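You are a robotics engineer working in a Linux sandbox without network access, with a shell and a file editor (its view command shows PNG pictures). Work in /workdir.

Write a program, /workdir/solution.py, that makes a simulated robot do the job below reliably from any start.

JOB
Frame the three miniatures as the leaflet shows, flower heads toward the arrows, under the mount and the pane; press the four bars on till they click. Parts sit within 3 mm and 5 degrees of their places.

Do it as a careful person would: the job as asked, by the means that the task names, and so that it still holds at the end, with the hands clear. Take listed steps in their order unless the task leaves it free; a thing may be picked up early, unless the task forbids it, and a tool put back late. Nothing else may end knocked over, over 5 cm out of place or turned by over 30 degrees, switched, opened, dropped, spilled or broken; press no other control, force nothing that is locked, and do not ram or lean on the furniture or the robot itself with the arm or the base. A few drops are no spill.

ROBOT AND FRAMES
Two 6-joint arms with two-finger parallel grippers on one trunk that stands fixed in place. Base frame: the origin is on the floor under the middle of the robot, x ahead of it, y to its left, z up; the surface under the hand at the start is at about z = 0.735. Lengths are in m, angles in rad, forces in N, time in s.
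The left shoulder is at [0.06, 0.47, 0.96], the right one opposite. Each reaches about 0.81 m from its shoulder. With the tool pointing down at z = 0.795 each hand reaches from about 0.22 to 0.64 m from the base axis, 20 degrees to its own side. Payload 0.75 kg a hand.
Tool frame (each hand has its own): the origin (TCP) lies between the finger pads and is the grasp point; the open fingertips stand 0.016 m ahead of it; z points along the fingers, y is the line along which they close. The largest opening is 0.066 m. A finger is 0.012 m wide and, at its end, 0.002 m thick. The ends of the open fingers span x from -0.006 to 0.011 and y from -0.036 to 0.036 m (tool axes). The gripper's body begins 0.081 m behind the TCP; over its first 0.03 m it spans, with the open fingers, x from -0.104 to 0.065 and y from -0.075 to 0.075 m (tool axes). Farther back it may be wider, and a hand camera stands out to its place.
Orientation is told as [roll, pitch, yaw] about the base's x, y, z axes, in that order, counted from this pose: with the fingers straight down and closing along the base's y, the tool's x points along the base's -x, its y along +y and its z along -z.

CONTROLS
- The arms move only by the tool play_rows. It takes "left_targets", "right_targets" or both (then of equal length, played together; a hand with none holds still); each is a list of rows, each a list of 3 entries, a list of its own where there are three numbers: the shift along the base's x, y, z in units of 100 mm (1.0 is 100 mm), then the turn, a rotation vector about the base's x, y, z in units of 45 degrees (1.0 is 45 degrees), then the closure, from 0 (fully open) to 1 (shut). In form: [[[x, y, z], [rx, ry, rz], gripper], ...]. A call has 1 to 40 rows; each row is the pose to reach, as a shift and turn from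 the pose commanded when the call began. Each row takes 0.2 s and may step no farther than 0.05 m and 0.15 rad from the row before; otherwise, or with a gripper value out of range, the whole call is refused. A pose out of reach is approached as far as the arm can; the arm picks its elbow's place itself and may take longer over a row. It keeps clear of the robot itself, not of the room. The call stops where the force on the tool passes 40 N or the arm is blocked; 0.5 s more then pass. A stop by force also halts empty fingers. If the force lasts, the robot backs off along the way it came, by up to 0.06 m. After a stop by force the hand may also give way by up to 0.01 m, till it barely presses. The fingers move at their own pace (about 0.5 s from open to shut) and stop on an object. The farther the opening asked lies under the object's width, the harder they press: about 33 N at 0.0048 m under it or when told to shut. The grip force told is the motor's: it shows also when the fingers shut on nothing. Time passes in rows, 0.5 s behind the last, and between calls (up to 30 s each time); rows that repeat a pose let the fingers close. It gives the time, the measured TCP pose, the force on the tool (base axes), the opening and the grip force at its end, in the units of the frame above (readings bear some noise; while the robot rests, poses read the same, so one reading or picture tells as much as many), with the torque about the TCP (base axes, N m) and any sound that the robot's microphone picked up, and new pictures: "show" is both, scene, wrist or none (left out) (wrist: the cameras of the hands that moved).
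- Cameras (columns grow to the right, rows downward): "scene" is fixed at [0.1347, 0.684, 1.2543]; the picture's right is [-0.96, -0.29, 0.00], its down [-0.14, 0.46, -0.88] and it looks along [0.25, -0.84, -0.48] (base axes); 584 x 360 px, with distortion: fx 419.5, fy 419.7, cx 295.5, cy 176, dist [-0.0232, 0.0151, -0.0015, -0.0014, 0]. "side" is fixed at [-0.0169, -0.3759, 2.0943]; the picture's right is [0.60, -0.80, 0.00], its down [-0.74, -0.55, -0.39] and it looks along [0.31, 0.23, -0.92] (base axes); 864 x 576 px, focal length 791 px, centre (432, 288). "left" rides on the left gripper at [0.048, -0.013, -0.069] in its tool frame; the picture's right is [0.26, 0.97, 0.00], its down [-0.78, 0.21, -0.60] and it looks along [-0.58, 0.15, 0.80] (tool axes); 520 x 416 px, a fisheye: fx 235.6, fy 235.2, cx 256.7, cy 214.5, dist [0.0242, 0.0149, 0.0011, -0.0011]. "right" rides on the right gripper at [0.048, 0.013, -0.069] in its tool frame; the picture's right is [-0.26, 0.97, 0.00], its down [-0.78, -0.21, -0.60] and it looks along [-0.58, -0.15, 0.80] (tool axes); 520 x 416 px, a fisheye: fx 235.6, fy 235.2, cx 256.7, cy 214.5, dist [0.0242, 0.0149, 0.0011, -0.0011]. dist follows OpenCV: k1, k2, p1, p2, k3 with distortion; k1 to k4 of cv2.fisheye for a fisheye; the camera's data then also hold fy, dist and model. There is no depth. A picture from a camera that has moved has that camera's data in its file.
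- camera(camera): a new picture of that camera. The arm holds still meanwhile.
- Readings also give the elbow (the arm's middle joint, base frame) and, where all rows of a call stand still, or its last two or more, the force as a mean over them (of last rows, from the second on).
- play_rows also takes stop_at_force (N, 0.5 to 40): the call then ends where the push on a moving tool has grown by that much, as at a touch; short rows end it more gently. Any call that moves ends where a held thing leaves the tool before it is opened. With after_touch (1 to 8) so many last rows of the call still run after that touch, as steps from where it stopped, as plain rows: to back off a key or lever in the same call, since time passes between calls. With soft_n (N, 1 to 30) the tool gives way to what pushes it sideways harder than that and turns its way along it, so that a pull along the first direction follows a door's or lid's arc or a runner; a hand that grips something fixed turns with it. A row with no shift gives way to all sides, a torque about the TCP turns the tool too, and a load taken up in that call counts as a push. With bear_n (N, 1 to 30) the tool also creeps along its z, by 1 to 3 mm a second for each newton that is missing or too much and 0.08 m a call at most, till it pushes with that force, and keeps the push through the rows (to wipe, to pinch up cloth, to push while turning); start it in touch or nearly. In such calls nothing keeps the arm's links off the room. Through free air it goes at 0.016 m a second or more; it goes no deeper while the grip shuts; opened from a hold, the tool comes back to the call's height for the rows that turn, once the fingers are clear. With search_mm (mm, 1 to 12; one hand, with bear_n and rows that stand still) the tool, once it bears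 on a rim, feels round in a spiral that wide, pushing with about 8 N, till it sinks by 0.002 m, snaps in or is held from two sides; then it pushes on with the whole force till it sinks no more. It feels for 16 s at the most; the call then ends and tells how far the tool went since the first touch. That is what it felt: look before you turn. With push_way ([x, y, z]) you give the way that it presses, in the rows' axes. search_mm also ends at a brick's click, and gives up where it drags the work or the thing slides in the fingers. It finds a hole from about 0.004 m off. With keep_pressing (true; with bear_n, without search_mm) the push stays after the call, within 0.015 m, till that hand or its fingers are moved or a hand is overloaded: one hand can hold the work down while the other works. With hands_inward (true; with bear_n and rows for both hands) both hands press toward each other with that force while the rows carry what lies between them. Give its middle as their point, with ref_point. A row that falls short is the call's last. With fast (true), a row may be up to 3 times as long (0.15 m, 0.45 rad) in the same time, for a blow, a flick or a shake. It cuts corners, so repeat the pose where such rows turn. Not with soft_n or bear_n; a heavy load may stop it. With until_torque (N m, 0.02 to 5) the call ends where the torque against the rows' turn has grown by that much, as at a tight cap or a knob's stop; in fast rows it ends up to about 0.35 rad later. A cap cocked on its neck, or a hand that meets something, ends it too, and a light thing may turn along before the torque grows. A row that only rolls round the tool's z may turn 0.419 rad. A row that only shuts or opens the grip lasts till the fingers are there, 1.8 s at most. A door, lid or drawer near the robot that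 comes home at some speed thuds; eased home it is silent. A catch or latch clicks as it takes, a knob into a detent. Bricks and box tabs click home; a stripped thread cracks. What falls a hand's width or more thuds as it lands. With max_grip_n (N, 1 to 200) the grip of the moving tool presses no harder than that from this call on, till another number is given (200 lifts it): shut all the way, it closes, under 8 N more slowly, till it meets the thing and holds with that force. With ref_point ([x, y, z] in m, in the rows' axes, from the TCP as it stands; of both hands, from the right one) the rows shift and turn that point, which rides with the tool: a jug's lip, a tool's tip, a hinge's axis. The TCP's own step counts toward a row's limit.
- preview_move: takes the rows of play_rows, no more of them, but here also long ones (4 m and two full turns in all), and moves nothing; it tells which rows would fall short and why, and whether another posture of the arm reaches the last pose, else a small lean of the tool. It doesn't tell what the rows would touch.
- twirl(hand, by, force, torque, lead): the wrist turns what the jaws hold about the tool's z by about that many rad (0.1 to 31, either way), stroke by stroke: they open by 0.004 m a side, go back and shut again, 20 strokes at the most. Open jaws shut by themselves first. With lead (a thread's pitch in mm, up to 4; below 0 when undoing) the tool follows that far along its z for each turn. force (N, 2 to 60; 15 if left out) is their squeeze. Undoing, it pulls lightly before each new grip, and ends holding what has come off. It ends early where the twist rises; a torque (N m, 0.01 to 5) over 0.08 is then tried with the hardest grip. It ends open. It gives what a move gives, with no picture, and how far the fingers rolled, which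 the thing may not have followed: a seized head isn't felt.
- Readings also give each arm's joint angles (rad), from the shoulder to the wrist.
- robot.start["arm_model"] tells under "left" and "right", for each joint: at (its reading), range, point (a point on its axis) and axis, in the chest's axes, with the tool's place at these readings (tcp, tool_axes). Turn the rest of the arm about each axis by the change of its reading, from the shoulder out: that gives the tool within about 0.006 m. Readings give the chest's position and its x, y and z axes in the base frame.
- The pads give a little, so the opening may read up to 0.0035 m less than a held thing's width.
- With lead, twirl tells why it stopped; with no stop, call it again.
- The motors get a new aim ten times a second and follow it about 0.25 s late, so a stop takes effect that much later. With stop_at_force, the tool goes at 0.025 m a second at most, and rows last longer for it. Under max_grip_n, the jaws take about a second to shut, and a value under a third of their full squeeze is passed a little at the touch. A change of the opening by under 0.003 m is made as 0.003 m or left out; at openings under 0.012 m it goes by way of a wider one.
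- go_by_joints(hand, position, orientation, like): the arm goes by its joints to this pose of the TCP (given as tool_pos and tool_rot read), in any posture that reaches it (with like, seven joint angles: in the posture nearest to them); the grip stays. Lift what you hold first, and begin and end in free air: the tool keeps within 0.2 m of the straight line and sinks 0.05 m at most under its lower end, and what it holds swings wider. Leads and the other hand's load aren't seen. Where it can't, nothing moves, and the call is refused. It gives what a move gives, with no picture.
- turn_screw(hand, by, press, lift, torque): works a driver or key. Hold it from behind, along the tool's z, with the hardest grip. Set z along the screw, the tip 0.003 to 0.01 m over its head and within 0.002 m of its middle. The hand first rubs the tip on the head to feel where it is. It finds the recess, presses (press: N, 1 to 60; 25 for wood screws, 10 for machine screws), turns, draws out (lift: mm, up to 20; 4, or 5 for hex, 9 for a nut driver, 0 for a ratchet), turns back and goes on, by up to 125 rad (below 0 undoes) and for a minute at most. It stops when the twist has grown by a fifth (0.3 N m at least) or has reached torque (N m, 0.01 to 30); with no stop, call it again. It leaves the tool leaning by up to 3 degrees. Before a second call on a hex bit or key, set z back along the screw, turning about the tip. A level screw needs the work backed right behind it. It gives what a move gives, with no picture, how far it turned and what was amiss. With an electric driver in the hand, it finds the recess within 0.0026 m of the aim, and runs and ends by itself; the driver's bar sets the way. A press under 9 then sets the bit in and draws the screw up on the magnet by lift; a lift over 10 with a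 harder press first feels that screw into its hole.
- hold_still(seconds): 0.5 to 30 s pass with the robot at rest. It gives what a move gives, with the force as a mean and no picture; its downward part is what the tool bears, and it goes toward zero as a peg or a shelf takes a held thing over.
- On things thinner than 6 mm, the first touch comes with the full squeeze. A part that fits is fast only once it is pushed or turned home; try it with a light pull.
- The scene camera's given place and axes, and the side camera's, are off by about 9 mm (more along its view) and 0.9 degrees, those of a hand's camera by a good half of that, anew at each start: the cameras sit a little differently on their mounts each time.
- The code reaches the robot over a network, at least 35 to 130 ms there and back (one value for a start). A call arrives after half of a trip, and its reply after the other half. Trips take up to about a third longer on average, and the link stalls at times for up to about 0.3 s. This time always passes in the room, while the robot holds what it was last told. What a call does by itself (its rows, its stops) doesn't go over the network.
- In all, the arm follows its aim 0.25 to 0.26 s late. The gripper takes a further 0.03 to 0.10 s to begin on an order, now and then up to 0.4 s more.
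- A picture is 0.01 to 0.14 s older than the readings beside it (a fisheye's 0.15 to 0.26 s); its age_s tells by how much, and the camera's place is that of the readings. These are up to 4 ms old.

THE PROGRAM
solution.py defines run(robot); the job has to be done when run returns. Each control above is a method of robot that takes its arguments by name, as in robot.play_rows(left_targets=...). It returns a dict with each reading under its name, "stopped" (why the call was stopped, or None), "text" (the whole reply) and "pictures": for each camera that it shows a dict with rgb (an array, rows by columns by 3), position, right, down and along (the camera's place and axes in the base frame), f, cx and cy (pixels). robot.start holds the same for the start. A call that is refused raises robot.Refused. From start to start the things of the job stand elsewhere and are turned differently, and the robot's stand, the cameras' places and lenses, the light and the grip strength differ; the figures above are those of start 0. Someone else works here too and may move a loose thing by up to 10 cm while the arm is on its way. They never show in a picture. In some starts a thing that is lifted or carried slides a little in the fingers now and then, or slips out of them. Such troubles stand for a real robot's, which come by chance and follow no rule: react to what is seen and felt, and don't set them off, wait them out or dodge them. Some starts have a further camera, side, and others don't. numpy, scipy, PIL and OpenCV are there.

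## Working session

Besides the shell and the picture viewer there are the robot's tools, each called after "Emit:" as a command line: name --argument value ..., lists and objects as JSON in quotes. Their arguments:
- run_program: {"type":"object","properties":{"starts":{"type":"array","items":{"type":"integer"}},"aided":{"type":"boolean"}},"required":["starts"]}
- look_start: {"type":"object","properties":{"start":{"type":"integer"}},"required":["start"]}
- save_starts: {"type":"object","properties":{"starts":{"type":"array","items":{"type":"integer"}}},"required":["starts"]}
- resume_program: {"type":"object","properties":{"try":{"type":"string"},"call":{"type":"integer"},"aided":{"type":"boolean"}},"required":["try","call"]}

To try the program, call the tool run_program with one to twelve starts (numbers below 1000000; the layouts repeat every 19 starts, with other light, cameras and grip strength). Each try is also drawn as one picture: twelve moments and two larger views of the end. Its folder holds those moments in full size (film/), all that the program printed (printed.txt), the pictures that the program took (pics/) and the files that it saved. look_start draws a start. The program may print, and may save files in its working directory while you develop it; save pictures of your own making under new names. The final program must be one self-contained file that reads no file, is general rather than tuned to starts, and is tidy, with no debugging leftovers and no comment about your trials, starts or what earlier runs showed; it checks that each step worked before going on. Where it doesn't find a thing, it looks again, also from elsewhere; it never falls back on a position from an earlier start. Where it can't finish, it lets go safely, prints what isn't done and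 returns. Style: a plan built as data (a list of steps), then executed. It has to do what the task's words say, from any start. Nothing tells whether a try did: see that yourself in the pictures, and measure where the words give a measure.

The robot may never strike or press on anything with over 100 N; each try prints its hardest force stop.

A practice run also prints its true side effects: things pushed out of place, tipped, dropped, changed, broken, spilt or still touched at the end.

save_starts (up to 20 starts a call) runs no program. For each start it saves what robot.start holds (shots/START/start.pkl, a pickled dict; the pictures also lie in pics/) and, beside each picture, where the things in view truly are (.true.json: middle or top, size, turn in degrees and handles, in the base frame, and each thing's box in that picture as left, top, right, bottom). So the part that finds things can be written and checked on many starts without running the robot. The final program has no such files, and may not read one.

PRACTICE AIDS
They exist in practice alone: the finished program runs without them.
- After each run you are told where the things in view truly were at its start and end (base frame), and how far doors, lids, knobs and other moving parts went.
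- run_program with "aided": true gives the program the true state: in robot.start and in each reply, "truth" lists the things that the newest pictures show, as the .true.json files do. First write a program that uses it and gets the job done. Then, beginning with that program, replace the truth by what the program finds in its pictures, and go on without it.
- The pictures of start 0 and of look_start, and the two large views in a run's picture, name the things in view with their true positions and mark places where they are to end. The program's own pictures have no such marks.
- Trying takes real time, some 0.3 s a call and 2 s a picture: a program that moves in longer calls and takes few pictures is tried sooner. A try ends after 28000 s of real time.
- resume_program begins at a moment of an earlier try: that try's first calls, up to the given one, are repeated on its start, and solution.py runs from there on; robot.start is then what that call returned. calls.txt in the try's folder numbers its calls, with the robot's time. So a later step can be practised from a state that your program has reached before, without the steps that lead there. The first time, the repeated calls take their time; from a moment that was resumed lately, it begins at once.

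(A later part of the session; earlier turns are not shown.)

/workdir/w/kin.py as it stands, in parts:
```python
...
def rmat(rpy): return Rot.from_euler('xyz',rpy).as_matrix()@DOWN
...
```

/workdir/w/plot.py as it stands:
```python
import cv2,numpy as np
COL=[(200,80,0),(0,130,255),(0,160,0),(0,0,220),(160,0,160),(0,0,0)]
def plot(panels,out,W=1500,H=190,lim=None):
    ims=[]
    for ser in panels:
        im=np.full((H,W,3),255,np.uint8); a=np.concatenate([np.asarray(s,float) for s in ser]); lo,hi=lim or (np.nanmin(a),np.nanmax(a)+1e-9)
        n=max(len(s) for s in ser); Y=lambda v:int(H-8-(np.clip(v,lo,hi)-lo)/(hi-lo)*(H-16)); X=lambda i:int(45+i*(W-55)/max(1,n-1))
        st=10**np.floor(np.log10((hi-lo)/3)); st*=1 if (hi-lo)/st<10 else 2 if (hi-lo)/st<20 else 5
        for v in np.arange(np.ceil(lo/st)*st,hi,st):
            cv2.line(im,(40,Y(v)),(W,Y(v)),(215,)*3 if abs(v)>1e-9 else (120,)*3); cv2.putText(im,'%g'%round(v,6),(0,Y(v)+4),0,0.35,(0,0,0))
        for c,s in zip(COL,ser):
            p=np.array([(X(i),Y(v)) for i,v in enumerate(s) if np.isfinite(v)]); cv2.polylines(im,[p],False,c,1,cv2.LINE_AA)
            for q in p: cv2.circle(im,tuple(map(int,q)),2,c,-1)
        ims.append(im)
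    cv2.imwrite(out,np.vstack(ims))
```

View /workdir/w/a.png

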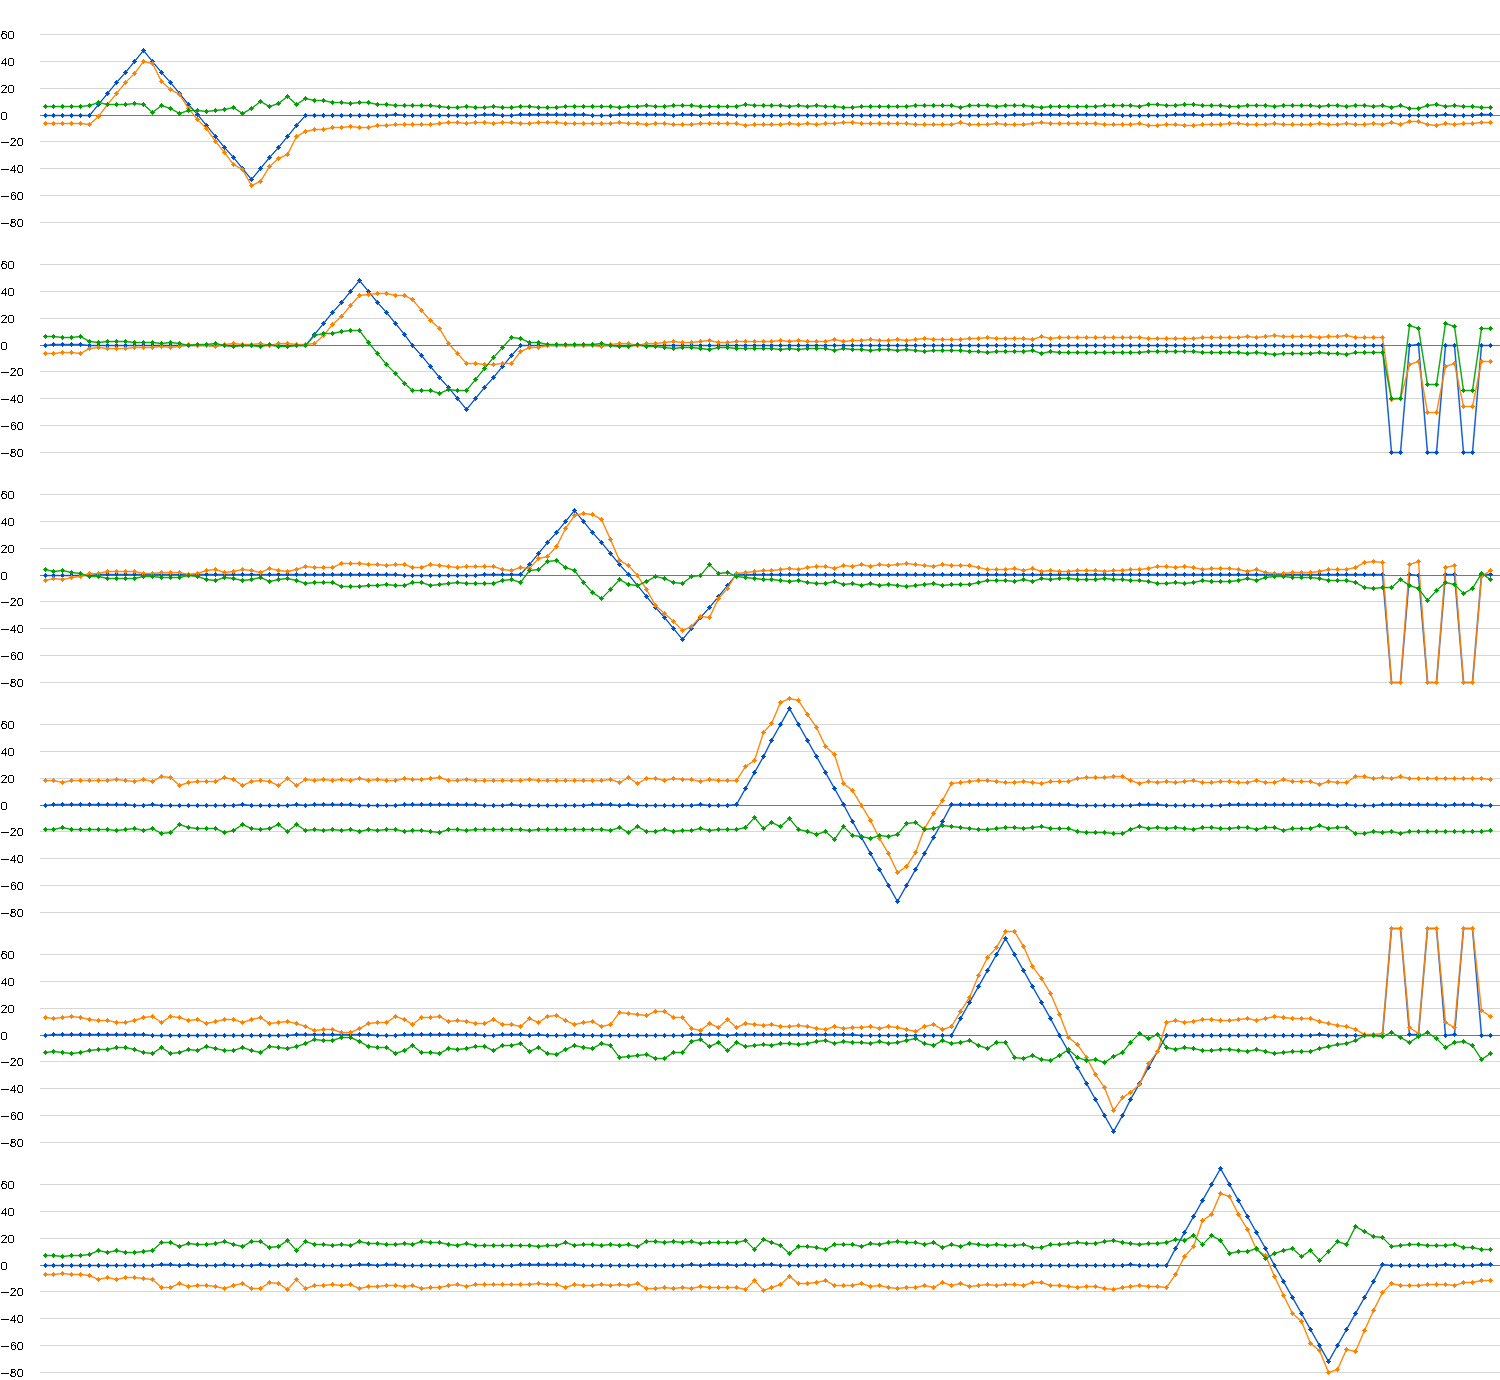

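```bash
cd /workdir; cat > w/zoom.py <<'EOF'
import sys,cv2,numpy as np
def zoom(f,out,box,s,gamma=0.75,grid=20):
    im=cv2.imread(f) if isinstance(f,str) else f
    l,t,r,b=box; im=cv2.resize(im[t:b,l:r],None,fx=s,fy=s,interpolation=cv2.INTER_CUBIC)
    im=(255*(im/255.)**gamma).astype(np.uint8)
    if grid:
      for x in range((l//grid+1)*grid,r,grid):
        X=int((x-l+.5)*s); cv2.line(im,(X,0),(X,8),(0,255,0)); cv2.putText(im,str(x),(X-12,20),0,0.4,(0,255,0))
        for y in range((t//grid+1)*grid,b,grid): cv2.circle(im,(X,int((y-t+.5)*s)),1,(0,255,0),-1)
      for y in range((t//grid+1)*grid,b,grid):
        Y=int((y-t+.5)*s); cv2.line(im,(0,Y),(8,Y),(0,255,0)); cv2.putText(im,str(y),(10,Y+4),0,0.4,(0,255,0))
    if out: cv2.imwrite(out,im)
    return im
if __name__=='__main__':
    a=sys.argv; zoom(a[1],a[2],tuple(map(int,a[3].split(','))),float(a[4]),float(a[5]) if len(a)>5 else .75)
EOF
python3 w/zoom.py runs/002_start5/pics/010_right.png w/a.png 85,30,405,215 5;  python3 w/zoom.py runs/002_start5/pics/089_right.png w/b.png 130,0,370,340 4.5
```

```text
(no output)
```

View /workdir/w/a.png

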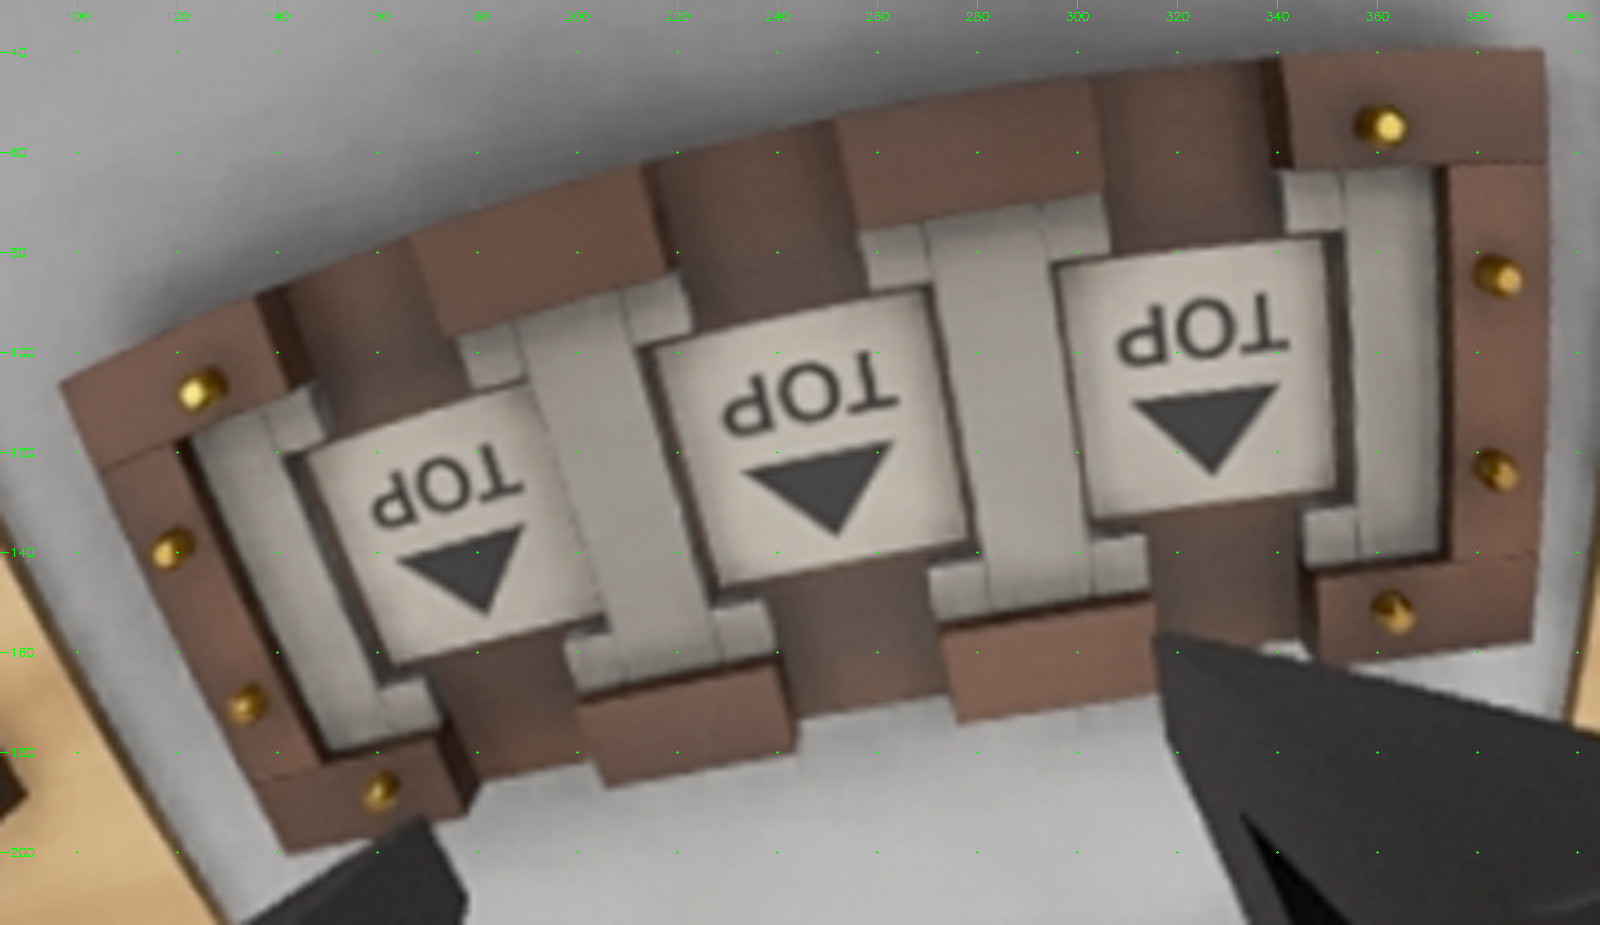

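View /workdir/w/b.png

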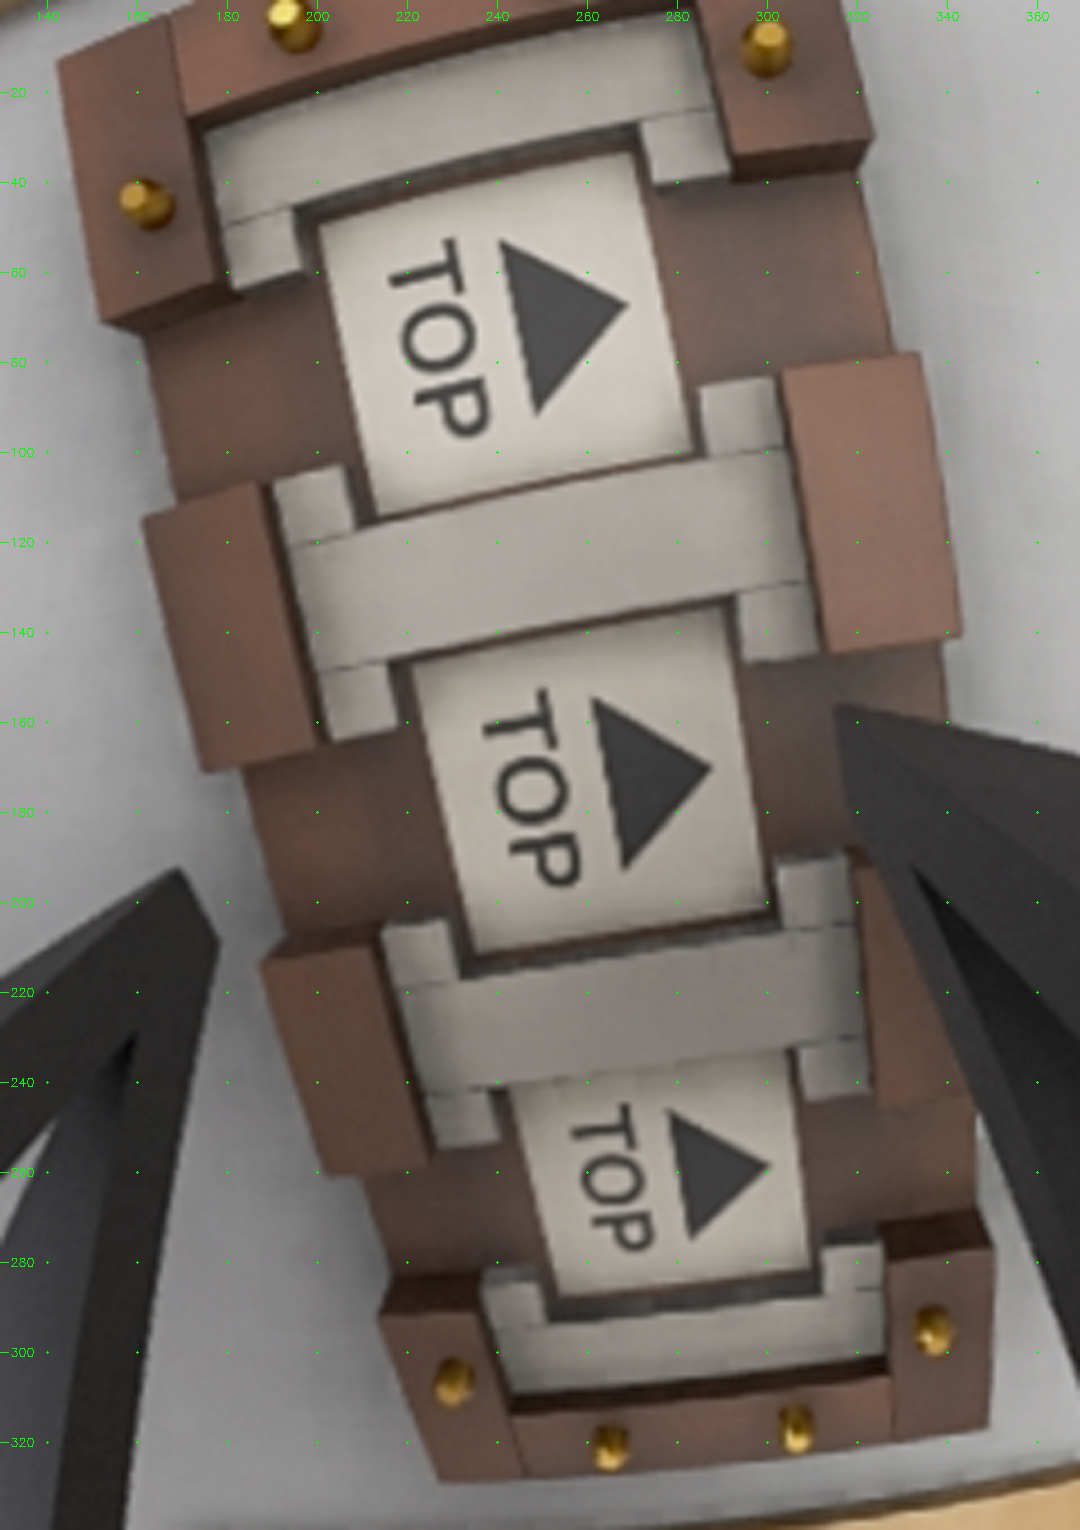

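```bash
cd /workdir; cat > w/cam.py <<'EOF'
import numpy as np, json, cv2
from scipy.spatial.transform import Rotation as Rot
def rv(w): return Rot.from_rotvec(w).as_matrix()
def lg(R): return Rot.from_matrix(R).as_rotvec()
def T(R=None,t=(0,0,0)):
    M=np.eye(4); M[:3,3]=t
    if R is not None: M[:3,:3]=R
    return M
def ap(M,P): return np.asarray(P)@M[:3,:3].T+M[:3,3]
inv=np.linalg.inv
def load(f):
    d=json.load(open(f.replace('.png','.json'))); d['rgb']=cv2.imread(f)[...,::-1].copy(); return d
def campose(d):
    u,_,v=np.linalg.svd(np.array([d['right'],d['down'],d['along']]).T); return T(u@v,d['position'])
def proj(d,P):
    r=np.hypot(P[...,0],P[...,1]); th=np.arctan2(r,P[...,2]); k=d['dist']; t2=th*th
    s=th*(1+t2*(k[0]+t2*(k[1]+t2*(k[2]+t2*k[3]))))/np.maximum(r,1e-12)
    return np.stack([d['f']*s*P[...,0]+d['cx'],d['fy']*s*P[...,1]+d['cy']],-1)
def rays(d,uv):
    uv=np.asarray(uv,float); x=(uv[...,0]-d['cx'])/d['f']; y=(uv[...,1]-d['cy'])/d['fy']; rd=np.hypot(x,y); th=rd.copy(); k=d['dist']
    for _ in range(8):
        t2=th*th; th=rd/(1+t2*(k[0]+t2*(k[1]+t2*(k[2]+t2*k[3]))))
    s=np.sin(th)/np.maximum(rd,1e-12); return np.stack([x*s,y*s,np.cos(th)],-1)
EOF
cat > w/ba1.py <<'EOF'
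import sys; sys.path.insert(0,'w')
from cam import *
from scipy.optimize import least_squares
np.set_printoptions(suppress=True,precision=2,linewidth=180)
par=dict(W=47.5,ru=96,rv=31,p=60,n=14,k=22,l=20,zb=15,zs=21,pu=88,pv=37,su=102,sv=15,zp=31,tu=12,tv0=2,tv1=16)
fix=dict(L=112.5,zw=25)
A="""L,-W,zw 60 384;-L,-W,zw 1543 48;-L,W,zw 1532 640;L,W,zw 287 855;p+n,-W,zw 256 298;p-n,-W,zw 411 236;n,-W,zw 640 164;-n,-W,zw 833 120;n-p,-W,zw 1091 76;-p-n,-W,zw 1281 57
p+n,-rv,zw 290 398;p-n,-rv,zw 452 337;n,-rv,zw 666 277;-n,-rv,zw 858 232;n-p,-rv,zw 1104 190;-p-n,-rv,zw 1294 168;p+n,rv,zw 433 737;p-n,rv,zw 577 703;n,rv,zw 779 666;-n,rv,zw 940 627;-p-n,rv,zw 1314 572
p+n,W,zw 466 815;p-n,W,zw 607 789;n,W,zw 796 752;-n,W,zw 957 725;ru,rv,zw 322 763;-ru,rv,zw 1450 560;-ru,-rv,zw 1448 163;ru,-rv,zw 170 443
l,-l,zb 655 347;-l,-l,zb 923 289;-l,l,zb 966 537;l,l,zb 721 587;l-p,-l,zb 1059 265;-l-p,-l,zb 1322 238;-l-p,l,zb 1336 487;l-p,l,zb 1094 519
tu,tv0,zb 741 471;-tu,tv0,zb 895 440;0,tv1,zb 836 537;tu-p,tv0,zb 1132 401;-tu-p,tv0,zb 1281 384;-p,tv1,zb 1213 476;tu+p,tv0,zb 397 560;p-tu,tv0,zb 525 522;p,tv1,zb 487 616
k,-k,zs 638 349;-k,-k,zs 933 284;-k,k,zs 982 559;k,k,zs 712 608;n,-k,zs 693 333;-n,-k,zs 869 289;-n,k,zs 928 569;n,k,zs 764 600
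pu,-pv,zp 194 395;-pu,-pv,zp 1388 127;-pu,pv,zp 1400 620;pu,pv,zp 377 796;su,-sv,zp 166 556;su,sv,zp 243 708;-su,-sv,zp 1508 281;-su,sv,zp 1505 478"""
B="""-L,-W,zw 57 62;L,-W,zw 440 1481;L,W,zw 988 1427;-p-n,-W,zw 100 320;n-p,-W,zw 142 520;-n,-W,zw 202 772;n,-W,zw 260 962;p-n,-W,zw 328 1177;p+n,-W,zw 378 1315
-p-n,W,zw 874 137;n-p,W,zw 918 353;-n,W,zw 962 636;p+n,W,zw 993 1246;-p-n,rv,zw 729 155;n-p,rv,zw 782 369;-n,rv,zw 829 654;p+n,rv,zw 885 1254
-p-l,-l,zb 320 226;-p-l,l,zb 632 151;l-p,l,zb 692 454;l-p,-l,zb 378 514;-l,-l,zb 413 665;-l,l,zb 726 607;l,l,zb 767 907;l,-l,zb 476 954
-p-tu,tv0,zb 499 239;tu-p,tv0,zb 537 416;-p,tv1,zb 630 304;-tu,tv0,zb 591 696;tu,tv0,zb 624 873;0,tv1,zb 713 768;p-tu,tv0,zb 667 1108;p+tu,tv0,zb 691 1241;p,tv1,zb 772 1166
-pu,-pv,zp 133 197;-pu,pv,zp 768 35;pu,-pv,zp 453 1396;pu,pv,zp 935 1341;su,-sv,zp 611 1459;su,sv,zp 797 1440;-su,-sv,zp 283 14
-p-k,-k,zs 293 206;-p-k,k,zs 638 121;k-p,k,zs 707 457;k-p,-k,zs 356 531;-k,-k,zs 390 664;-k,k,zs 735 594;k,k,zs 783 930;k,-k,zs 460 981;-p-n,W,zb 857 172;-p-n,-W,zb 139 334"""
def parse(s,off,sc):
    e=[x.split() for x in s.replace('\n',';').split(';')]
    return [x[0] for x in e], (np.array([[float(x[1]),float(x[2])] for x in e])+.5)/sc-.5+off
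V=[(load('runs/002_start5/pics/010_right.png'),)+parse(A,(85,30),5),(load('runs/002_start5/pics/089_right.png'),)+parse(B,(130,0),4.5)]
F=T(rv([0,0,np.radians(-91)]),[0.412,-0.073,0.735])
def res(x):
    P=dict(zip(par,x[12:]));P.update(fix);o=[]
    for i,(d,e,uv) in enumerate(V):
        C=campose(d)@T(rv(x[6*i:6*i+3]),x[6*i+3:6*i+6]); X=np.array([eval(s,{},P) for s in e])*1e-3
        o.append((proj(d,ap(inv(C)@F,X))-uv).ravel())
    return np.concatenate(o)
r=least_squares(res,np.r_[np.zeros(12),list(par.values())],loss='soft_l1',f_scale=.4,x_scale='jac')
print(dict(zip(par,np.round(r.x[12:],2).tolist())),np.std(r.fun),np.abs(r.fun).max())
for i in range(2):
    C=campose(V[i][0]);print(np.degrees(C[:3,:3]@r.x[6*i:6*i+3]),C[:3,:3]@r.x[6*i+3:6*i+6]*1e3)
EOF
python3 w/ba1.py
```

```text
{'W': 47.25, 'ru': 96.48, 'rv': 31.02, 'p': 60.11, 'n': 13.26, 'k': 21.58, 'l': 20.09, 'zb': 14.6, 'zs': 20.17, 'pu': 84.99, 'pv': 36.89, 'su': 101.95, 'sv': 14.92, 'zp': 31.54, 'tu': 11.94, 'tv0': 2.02, 'tv1': 15.91} 0.3809423809146091 1.7826099686882912
[-1.19 -1.24  2.38] [-5.21  7.39  2.24]
[-1.2  -0.73  2.49] [4.07 3.95 2.47]
```

```bash
cd /workdir
cat > w/g1.py <<'EOF'
import sys,pickle; sys.path.insert(0,'w')
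from cam import *; from kin import rmat
L=pickle.load(open('runs/002_start5/log.pkl','rb'))
r=[r for t,c,r in L if 'scene' in r.get('pictures',{})][1]
d=r['pictures']['scene']; C=campose(d); Tt=T(rmat(r['left_tool_rot']),r['left_tool_pos'])
xs=np.arange(-0.17,0.12,0.00025); zs=np.arange(-0.22,0.04,0.00025)
X,Z=np.meshgrid(xs,zs); P=ap(inv(C)@Tt,np.stack([X,0*X,Z],-1))
uv=cv2.projectPoints(P.reshape(-1,3),np.zeros(3),np.zeros(3),np.array([[d['f'],0,d['cx']],[0,d['fy'],d['cy']],[0,0,1]]),np.array(d['dist']))[0].reshape(*X.shape,2).astype(np.float32)
im=cv2.remap(d['rgb'][...,::-1],uv[...,0],uv[...,1],cv2.INTER_CUBIC); im=(255*(im/255.)**.5).astype(np.uint8)
for x in range(-160,120,20):
    for z in range(-220,40,20): cv2.circle(im,(int((x+170)*4),int((z+220)*4)),2,(0,255,0),-1); 
    cv2.putText(im,str(x),(int((x+170)*4)-10,1030),0,.45,(0,0,255))
for z in range(-200,40,20): cv2.putText(im,str(z),(0,int((z+220)*4)),0,.45,(0,0,255))
cv2.imwrite('w/a.png',im)
EOF
python3 w/g1.py
```

```text
(no output)
```

View /workdir/w/a.png

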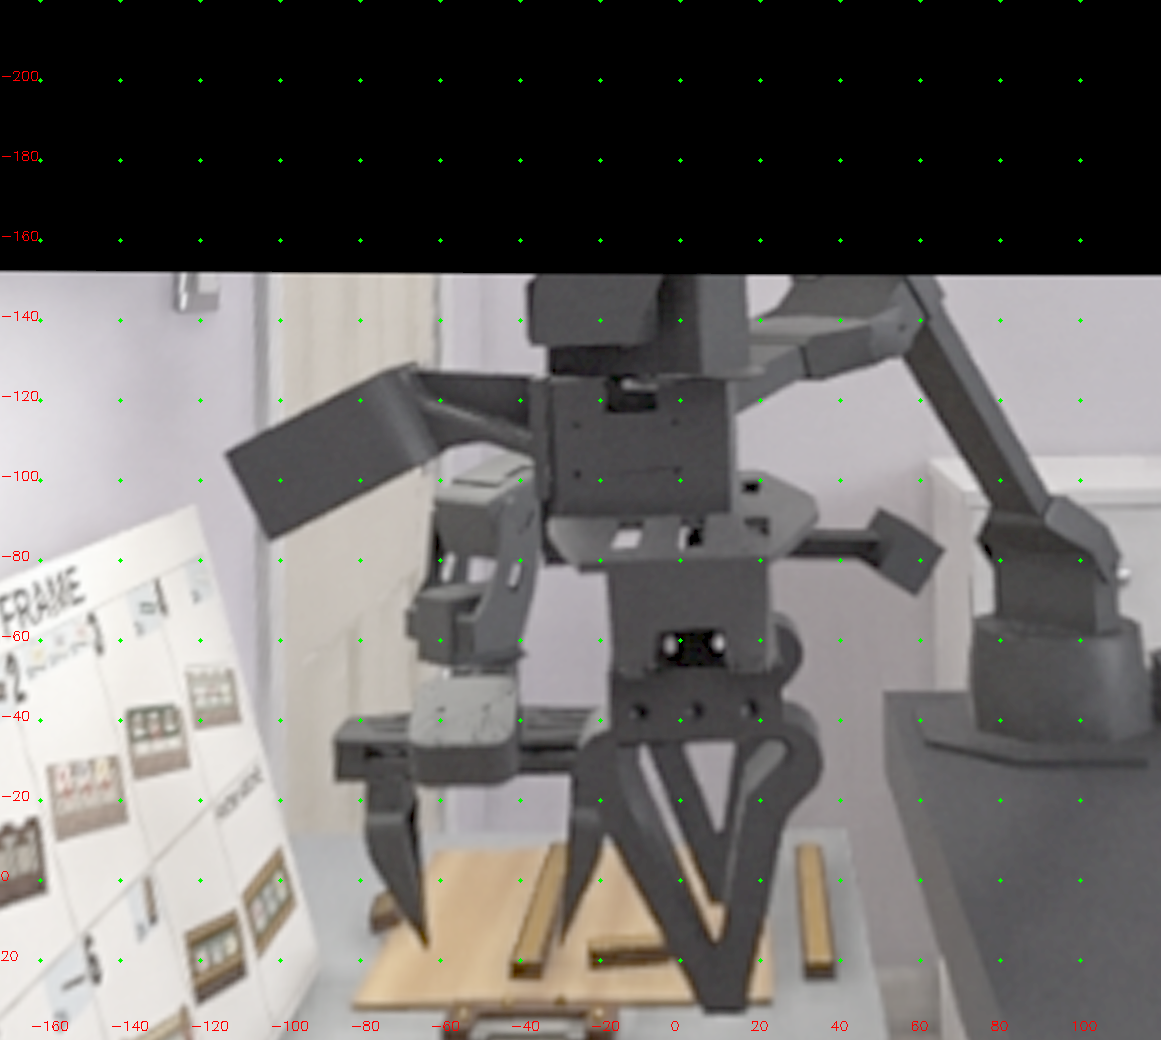

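```bash
cd /workdir; python3 - <<'EOF'
import sys; sys.path.insert(0,'w')
from zoom import *
ims=[zoom(f'runs/002_start5/pics/0{n}_right.png',None,(0,120,520,416),1.85,0.45,40) for n in (12,13,14,15)]
cv2.imwrite('w/a.png',np.vstack([np.hstack(ims[:2]),np.hstack(ims[2:])]))
ims=[zoom(f'runs/002_start5/pics/0{n}_right.png',None,(140,140,380,260),4,0.5,20) for n in (12,13,14,15)]
cv2.imwrite('w/b.png',np.vstack([np.hstack(ims[:2]),np.hstack(ims[2:])]))
EOF
```

```text
(no output)
```

View /workdir/w/a.png

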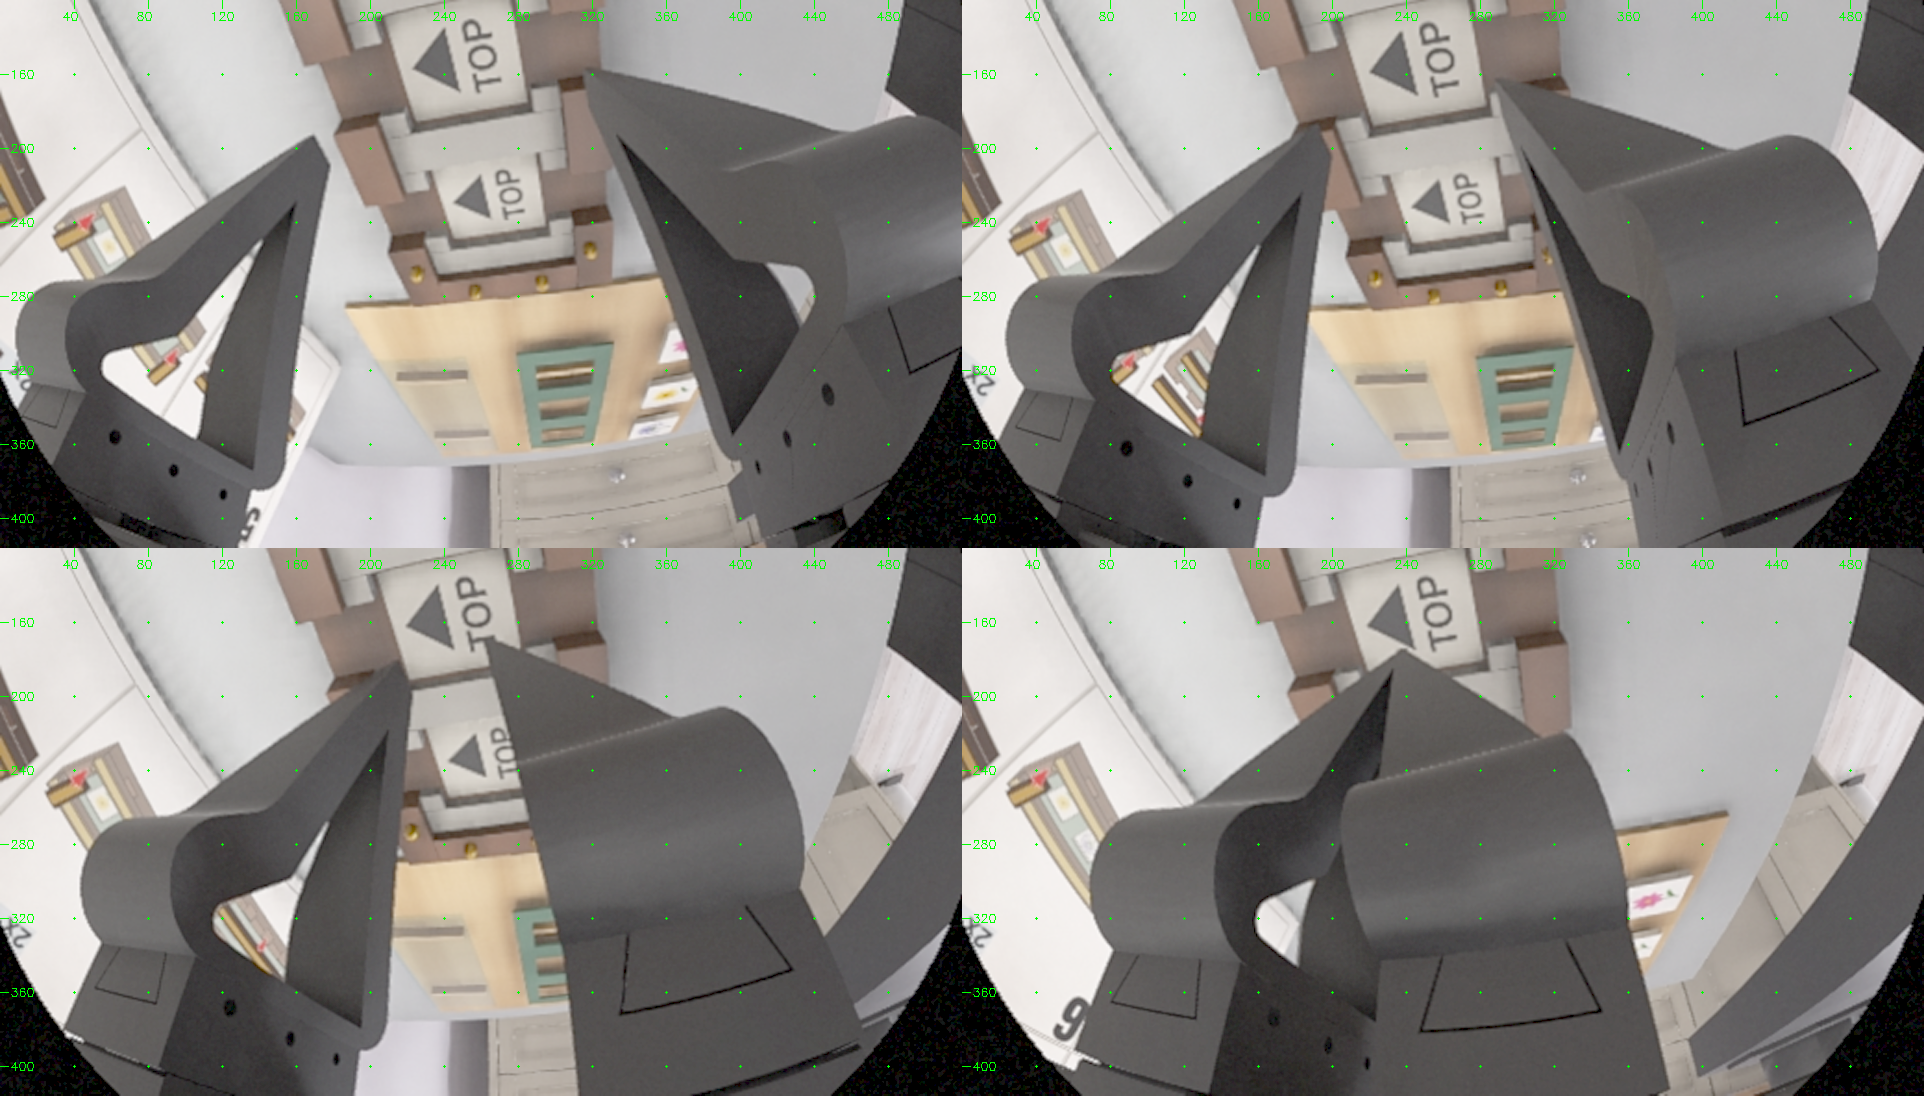

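View /workdir/w/b.png

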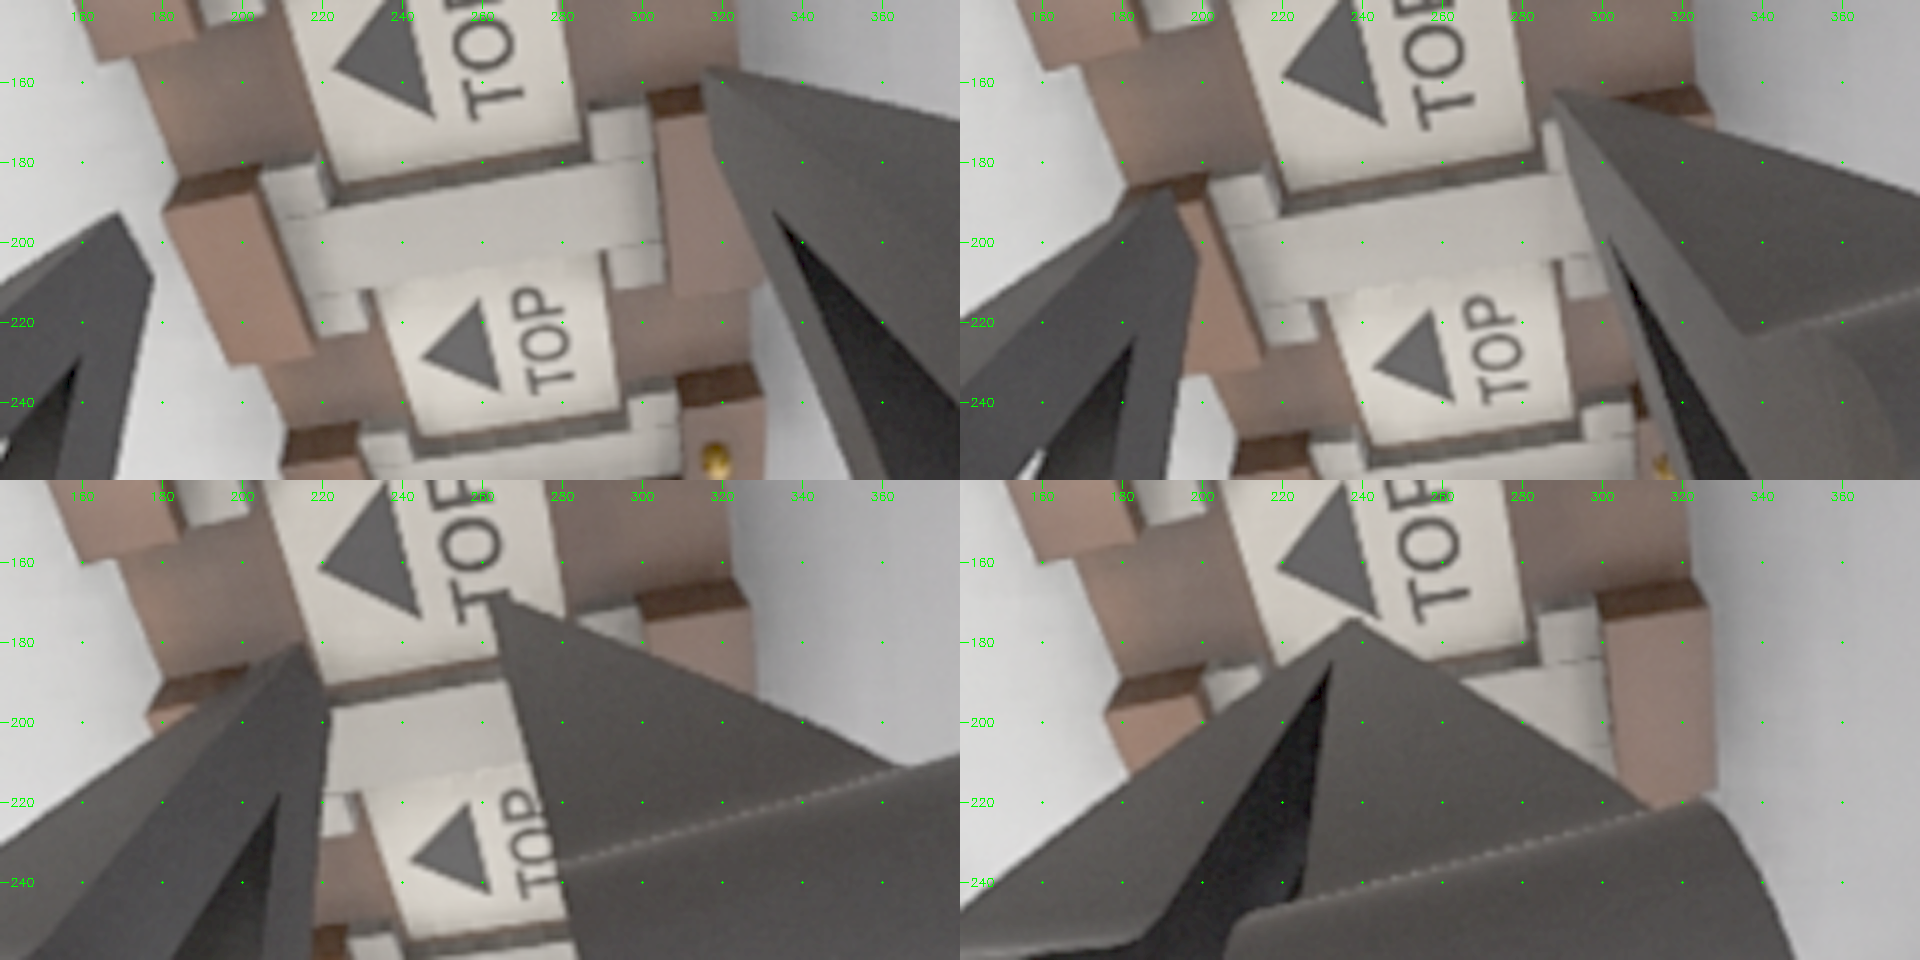

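```bash
cd /workdir; cat > w/g2.py <<'EOF'
import sys,pickle; sys.path.insert(0,'w')
from cam import *; from kin import rmat
np.set_printoptions(suppress=True,precision=3,linewidth=200)
ims={'left':[],'right':[]}
for i in range(20):
    s=pickle.load(open(f'shots/{i}/start.pkl','rb'))
    for h in('left','right'):
        d=s['pictures'][h]; X=inv(T(rmat(s[h+'_tool_rot']),s[h+'_tool_pos']))@campose(d)
        if i<7: print(i,h,X[:3,3]*1e3,X[:3,2],X[:3,0],d['f'],d['fy'],d['cx'],d['cy'],d['dist'],d['rgb'].shape)
        if i<10: ims[h].append(cv2.resize((255*(d['rgb'][...,::-1]/255.)**.7).astype(np.uint8),(390,312),interpolation=cv2.INTER_AREA))
cv2.imwrite('w/a.png',np.vstack([np.hstack(ims[h][k:k+5]) for h in ims for k in(0,5)]))
EOF
python3 w/g2.py
```

```text
0 left [ 48.147 -11.868 -69.408] [-0.576  0.152  0.803] [0.256 0.967 0.001] 235.6 235.2 256.7 214.5 [ 0.024  0.015  0.001 -0.001] (416, 520, 3)
0 right [ 48.557  12.415 -68.85 ] [-0.576 -0.153  0.803] [-0.256  0.967  0.001] 235.6 235.2 256.7 214.5 [ 0.024  0.015  0.001 -0.001] (416, 520, 3)
1 left [ 47.758 -13.361 -69.533] [-0.575  0.153  0.804] [0.257 0.966 0.   ] 235.6 235.2 256.7 214.5 [ 0.024  0.015  0.001 -0.001] (416, 520, 3)
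1 right [ 47.257  12.412 -68.859] [-0.577 -0.153  0.803] [-0.255  0.967  0.001] 235.6 235.2 256.7 214.5 [ 0.024  0.015  0.001 -0.001] (416, 520, 3)
2 left [ 47.188 -11.934 -69.707] [-0.577  0.151  0.803] [0.255 0.967 0.002] 235.6 235.2 256.7 214.5 [ 0.024  0.015  0.001 -0.001] (416, 520, 3)
2 right [ 48.295  13.251 -68.935] [-0.576 -0.155  0.802] [-0.256  0.967  0.002] 235.6 235.2 256.7 214.5 [ 0.024  0.015  0.001 -0.001] (416, 520, 3)
3 left [ 46.587 -12.605 -69.605] [-0.578  0.153  0.802] [ 0.256  0.967 -0.   ] 235.6 235.2 256.7 214.5 [ 0.024  0.015  0.001 -0.001] (416, 520, 3)
3 right [ 47.72   13.581 -68.798] [-0.579 -0.152  0.801] [-0.255  0.967 -0.001] 235.6 235.2 256.7 214.5 [ 0.024  0.015  0.001 -0.001] (416, 520, 3)
4 left [ 48.945 -12.966 -70.085] [-0.578  0.153  0.801] [ 0.255  0.967 -0.001] 235.6 235.2 256.7 214.5 [ 0.024  0.015  0.001 -0.001] (416, 520, 3)
4 right [ 47.521  11.812 -68.897] [-0.578 -0.153  0.802] [-0.257  0.966 -0.001] 235.6 235.2 256.7 214.5 [ 0.024  0.015  0.001 -0.001] (416, 520, 3)
5 left [ 47.289 -13.563 -69.838] [-0.576  0.151  0.804] [0.253 0.967 0.   ] 235.6 235.2 256.7 214.5 [ 0.024  0.015  0.001 -0.001] (416, 520, 3)
5 right [ 46.563  13.048 -68.804] [-0.575 -0.155  0.803] [-0.258  0.966  0.002] 235.6 235.2 256.7 214.5 [ 0.024  0.015  0.001 -0.001] (416, 520, 3)
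6 left [ 48.787 -12.835 -69.606] [-0.578  0.153  0.802] [0.257 0.966 0.001] 235.6 235.2 256.7 214.5 [ 0.024  0.015  0.001 -0.001] (416, 520, 3)
6 right [ 47.776  11.866 -68.71 ] [-0.578 -0.151  0.802] [-0.254  0.967 -0.001] 235.6 235.2 256.7 214.5 [ 0.024  0.015  0.001 -0.001] (416, 520, 3)
```

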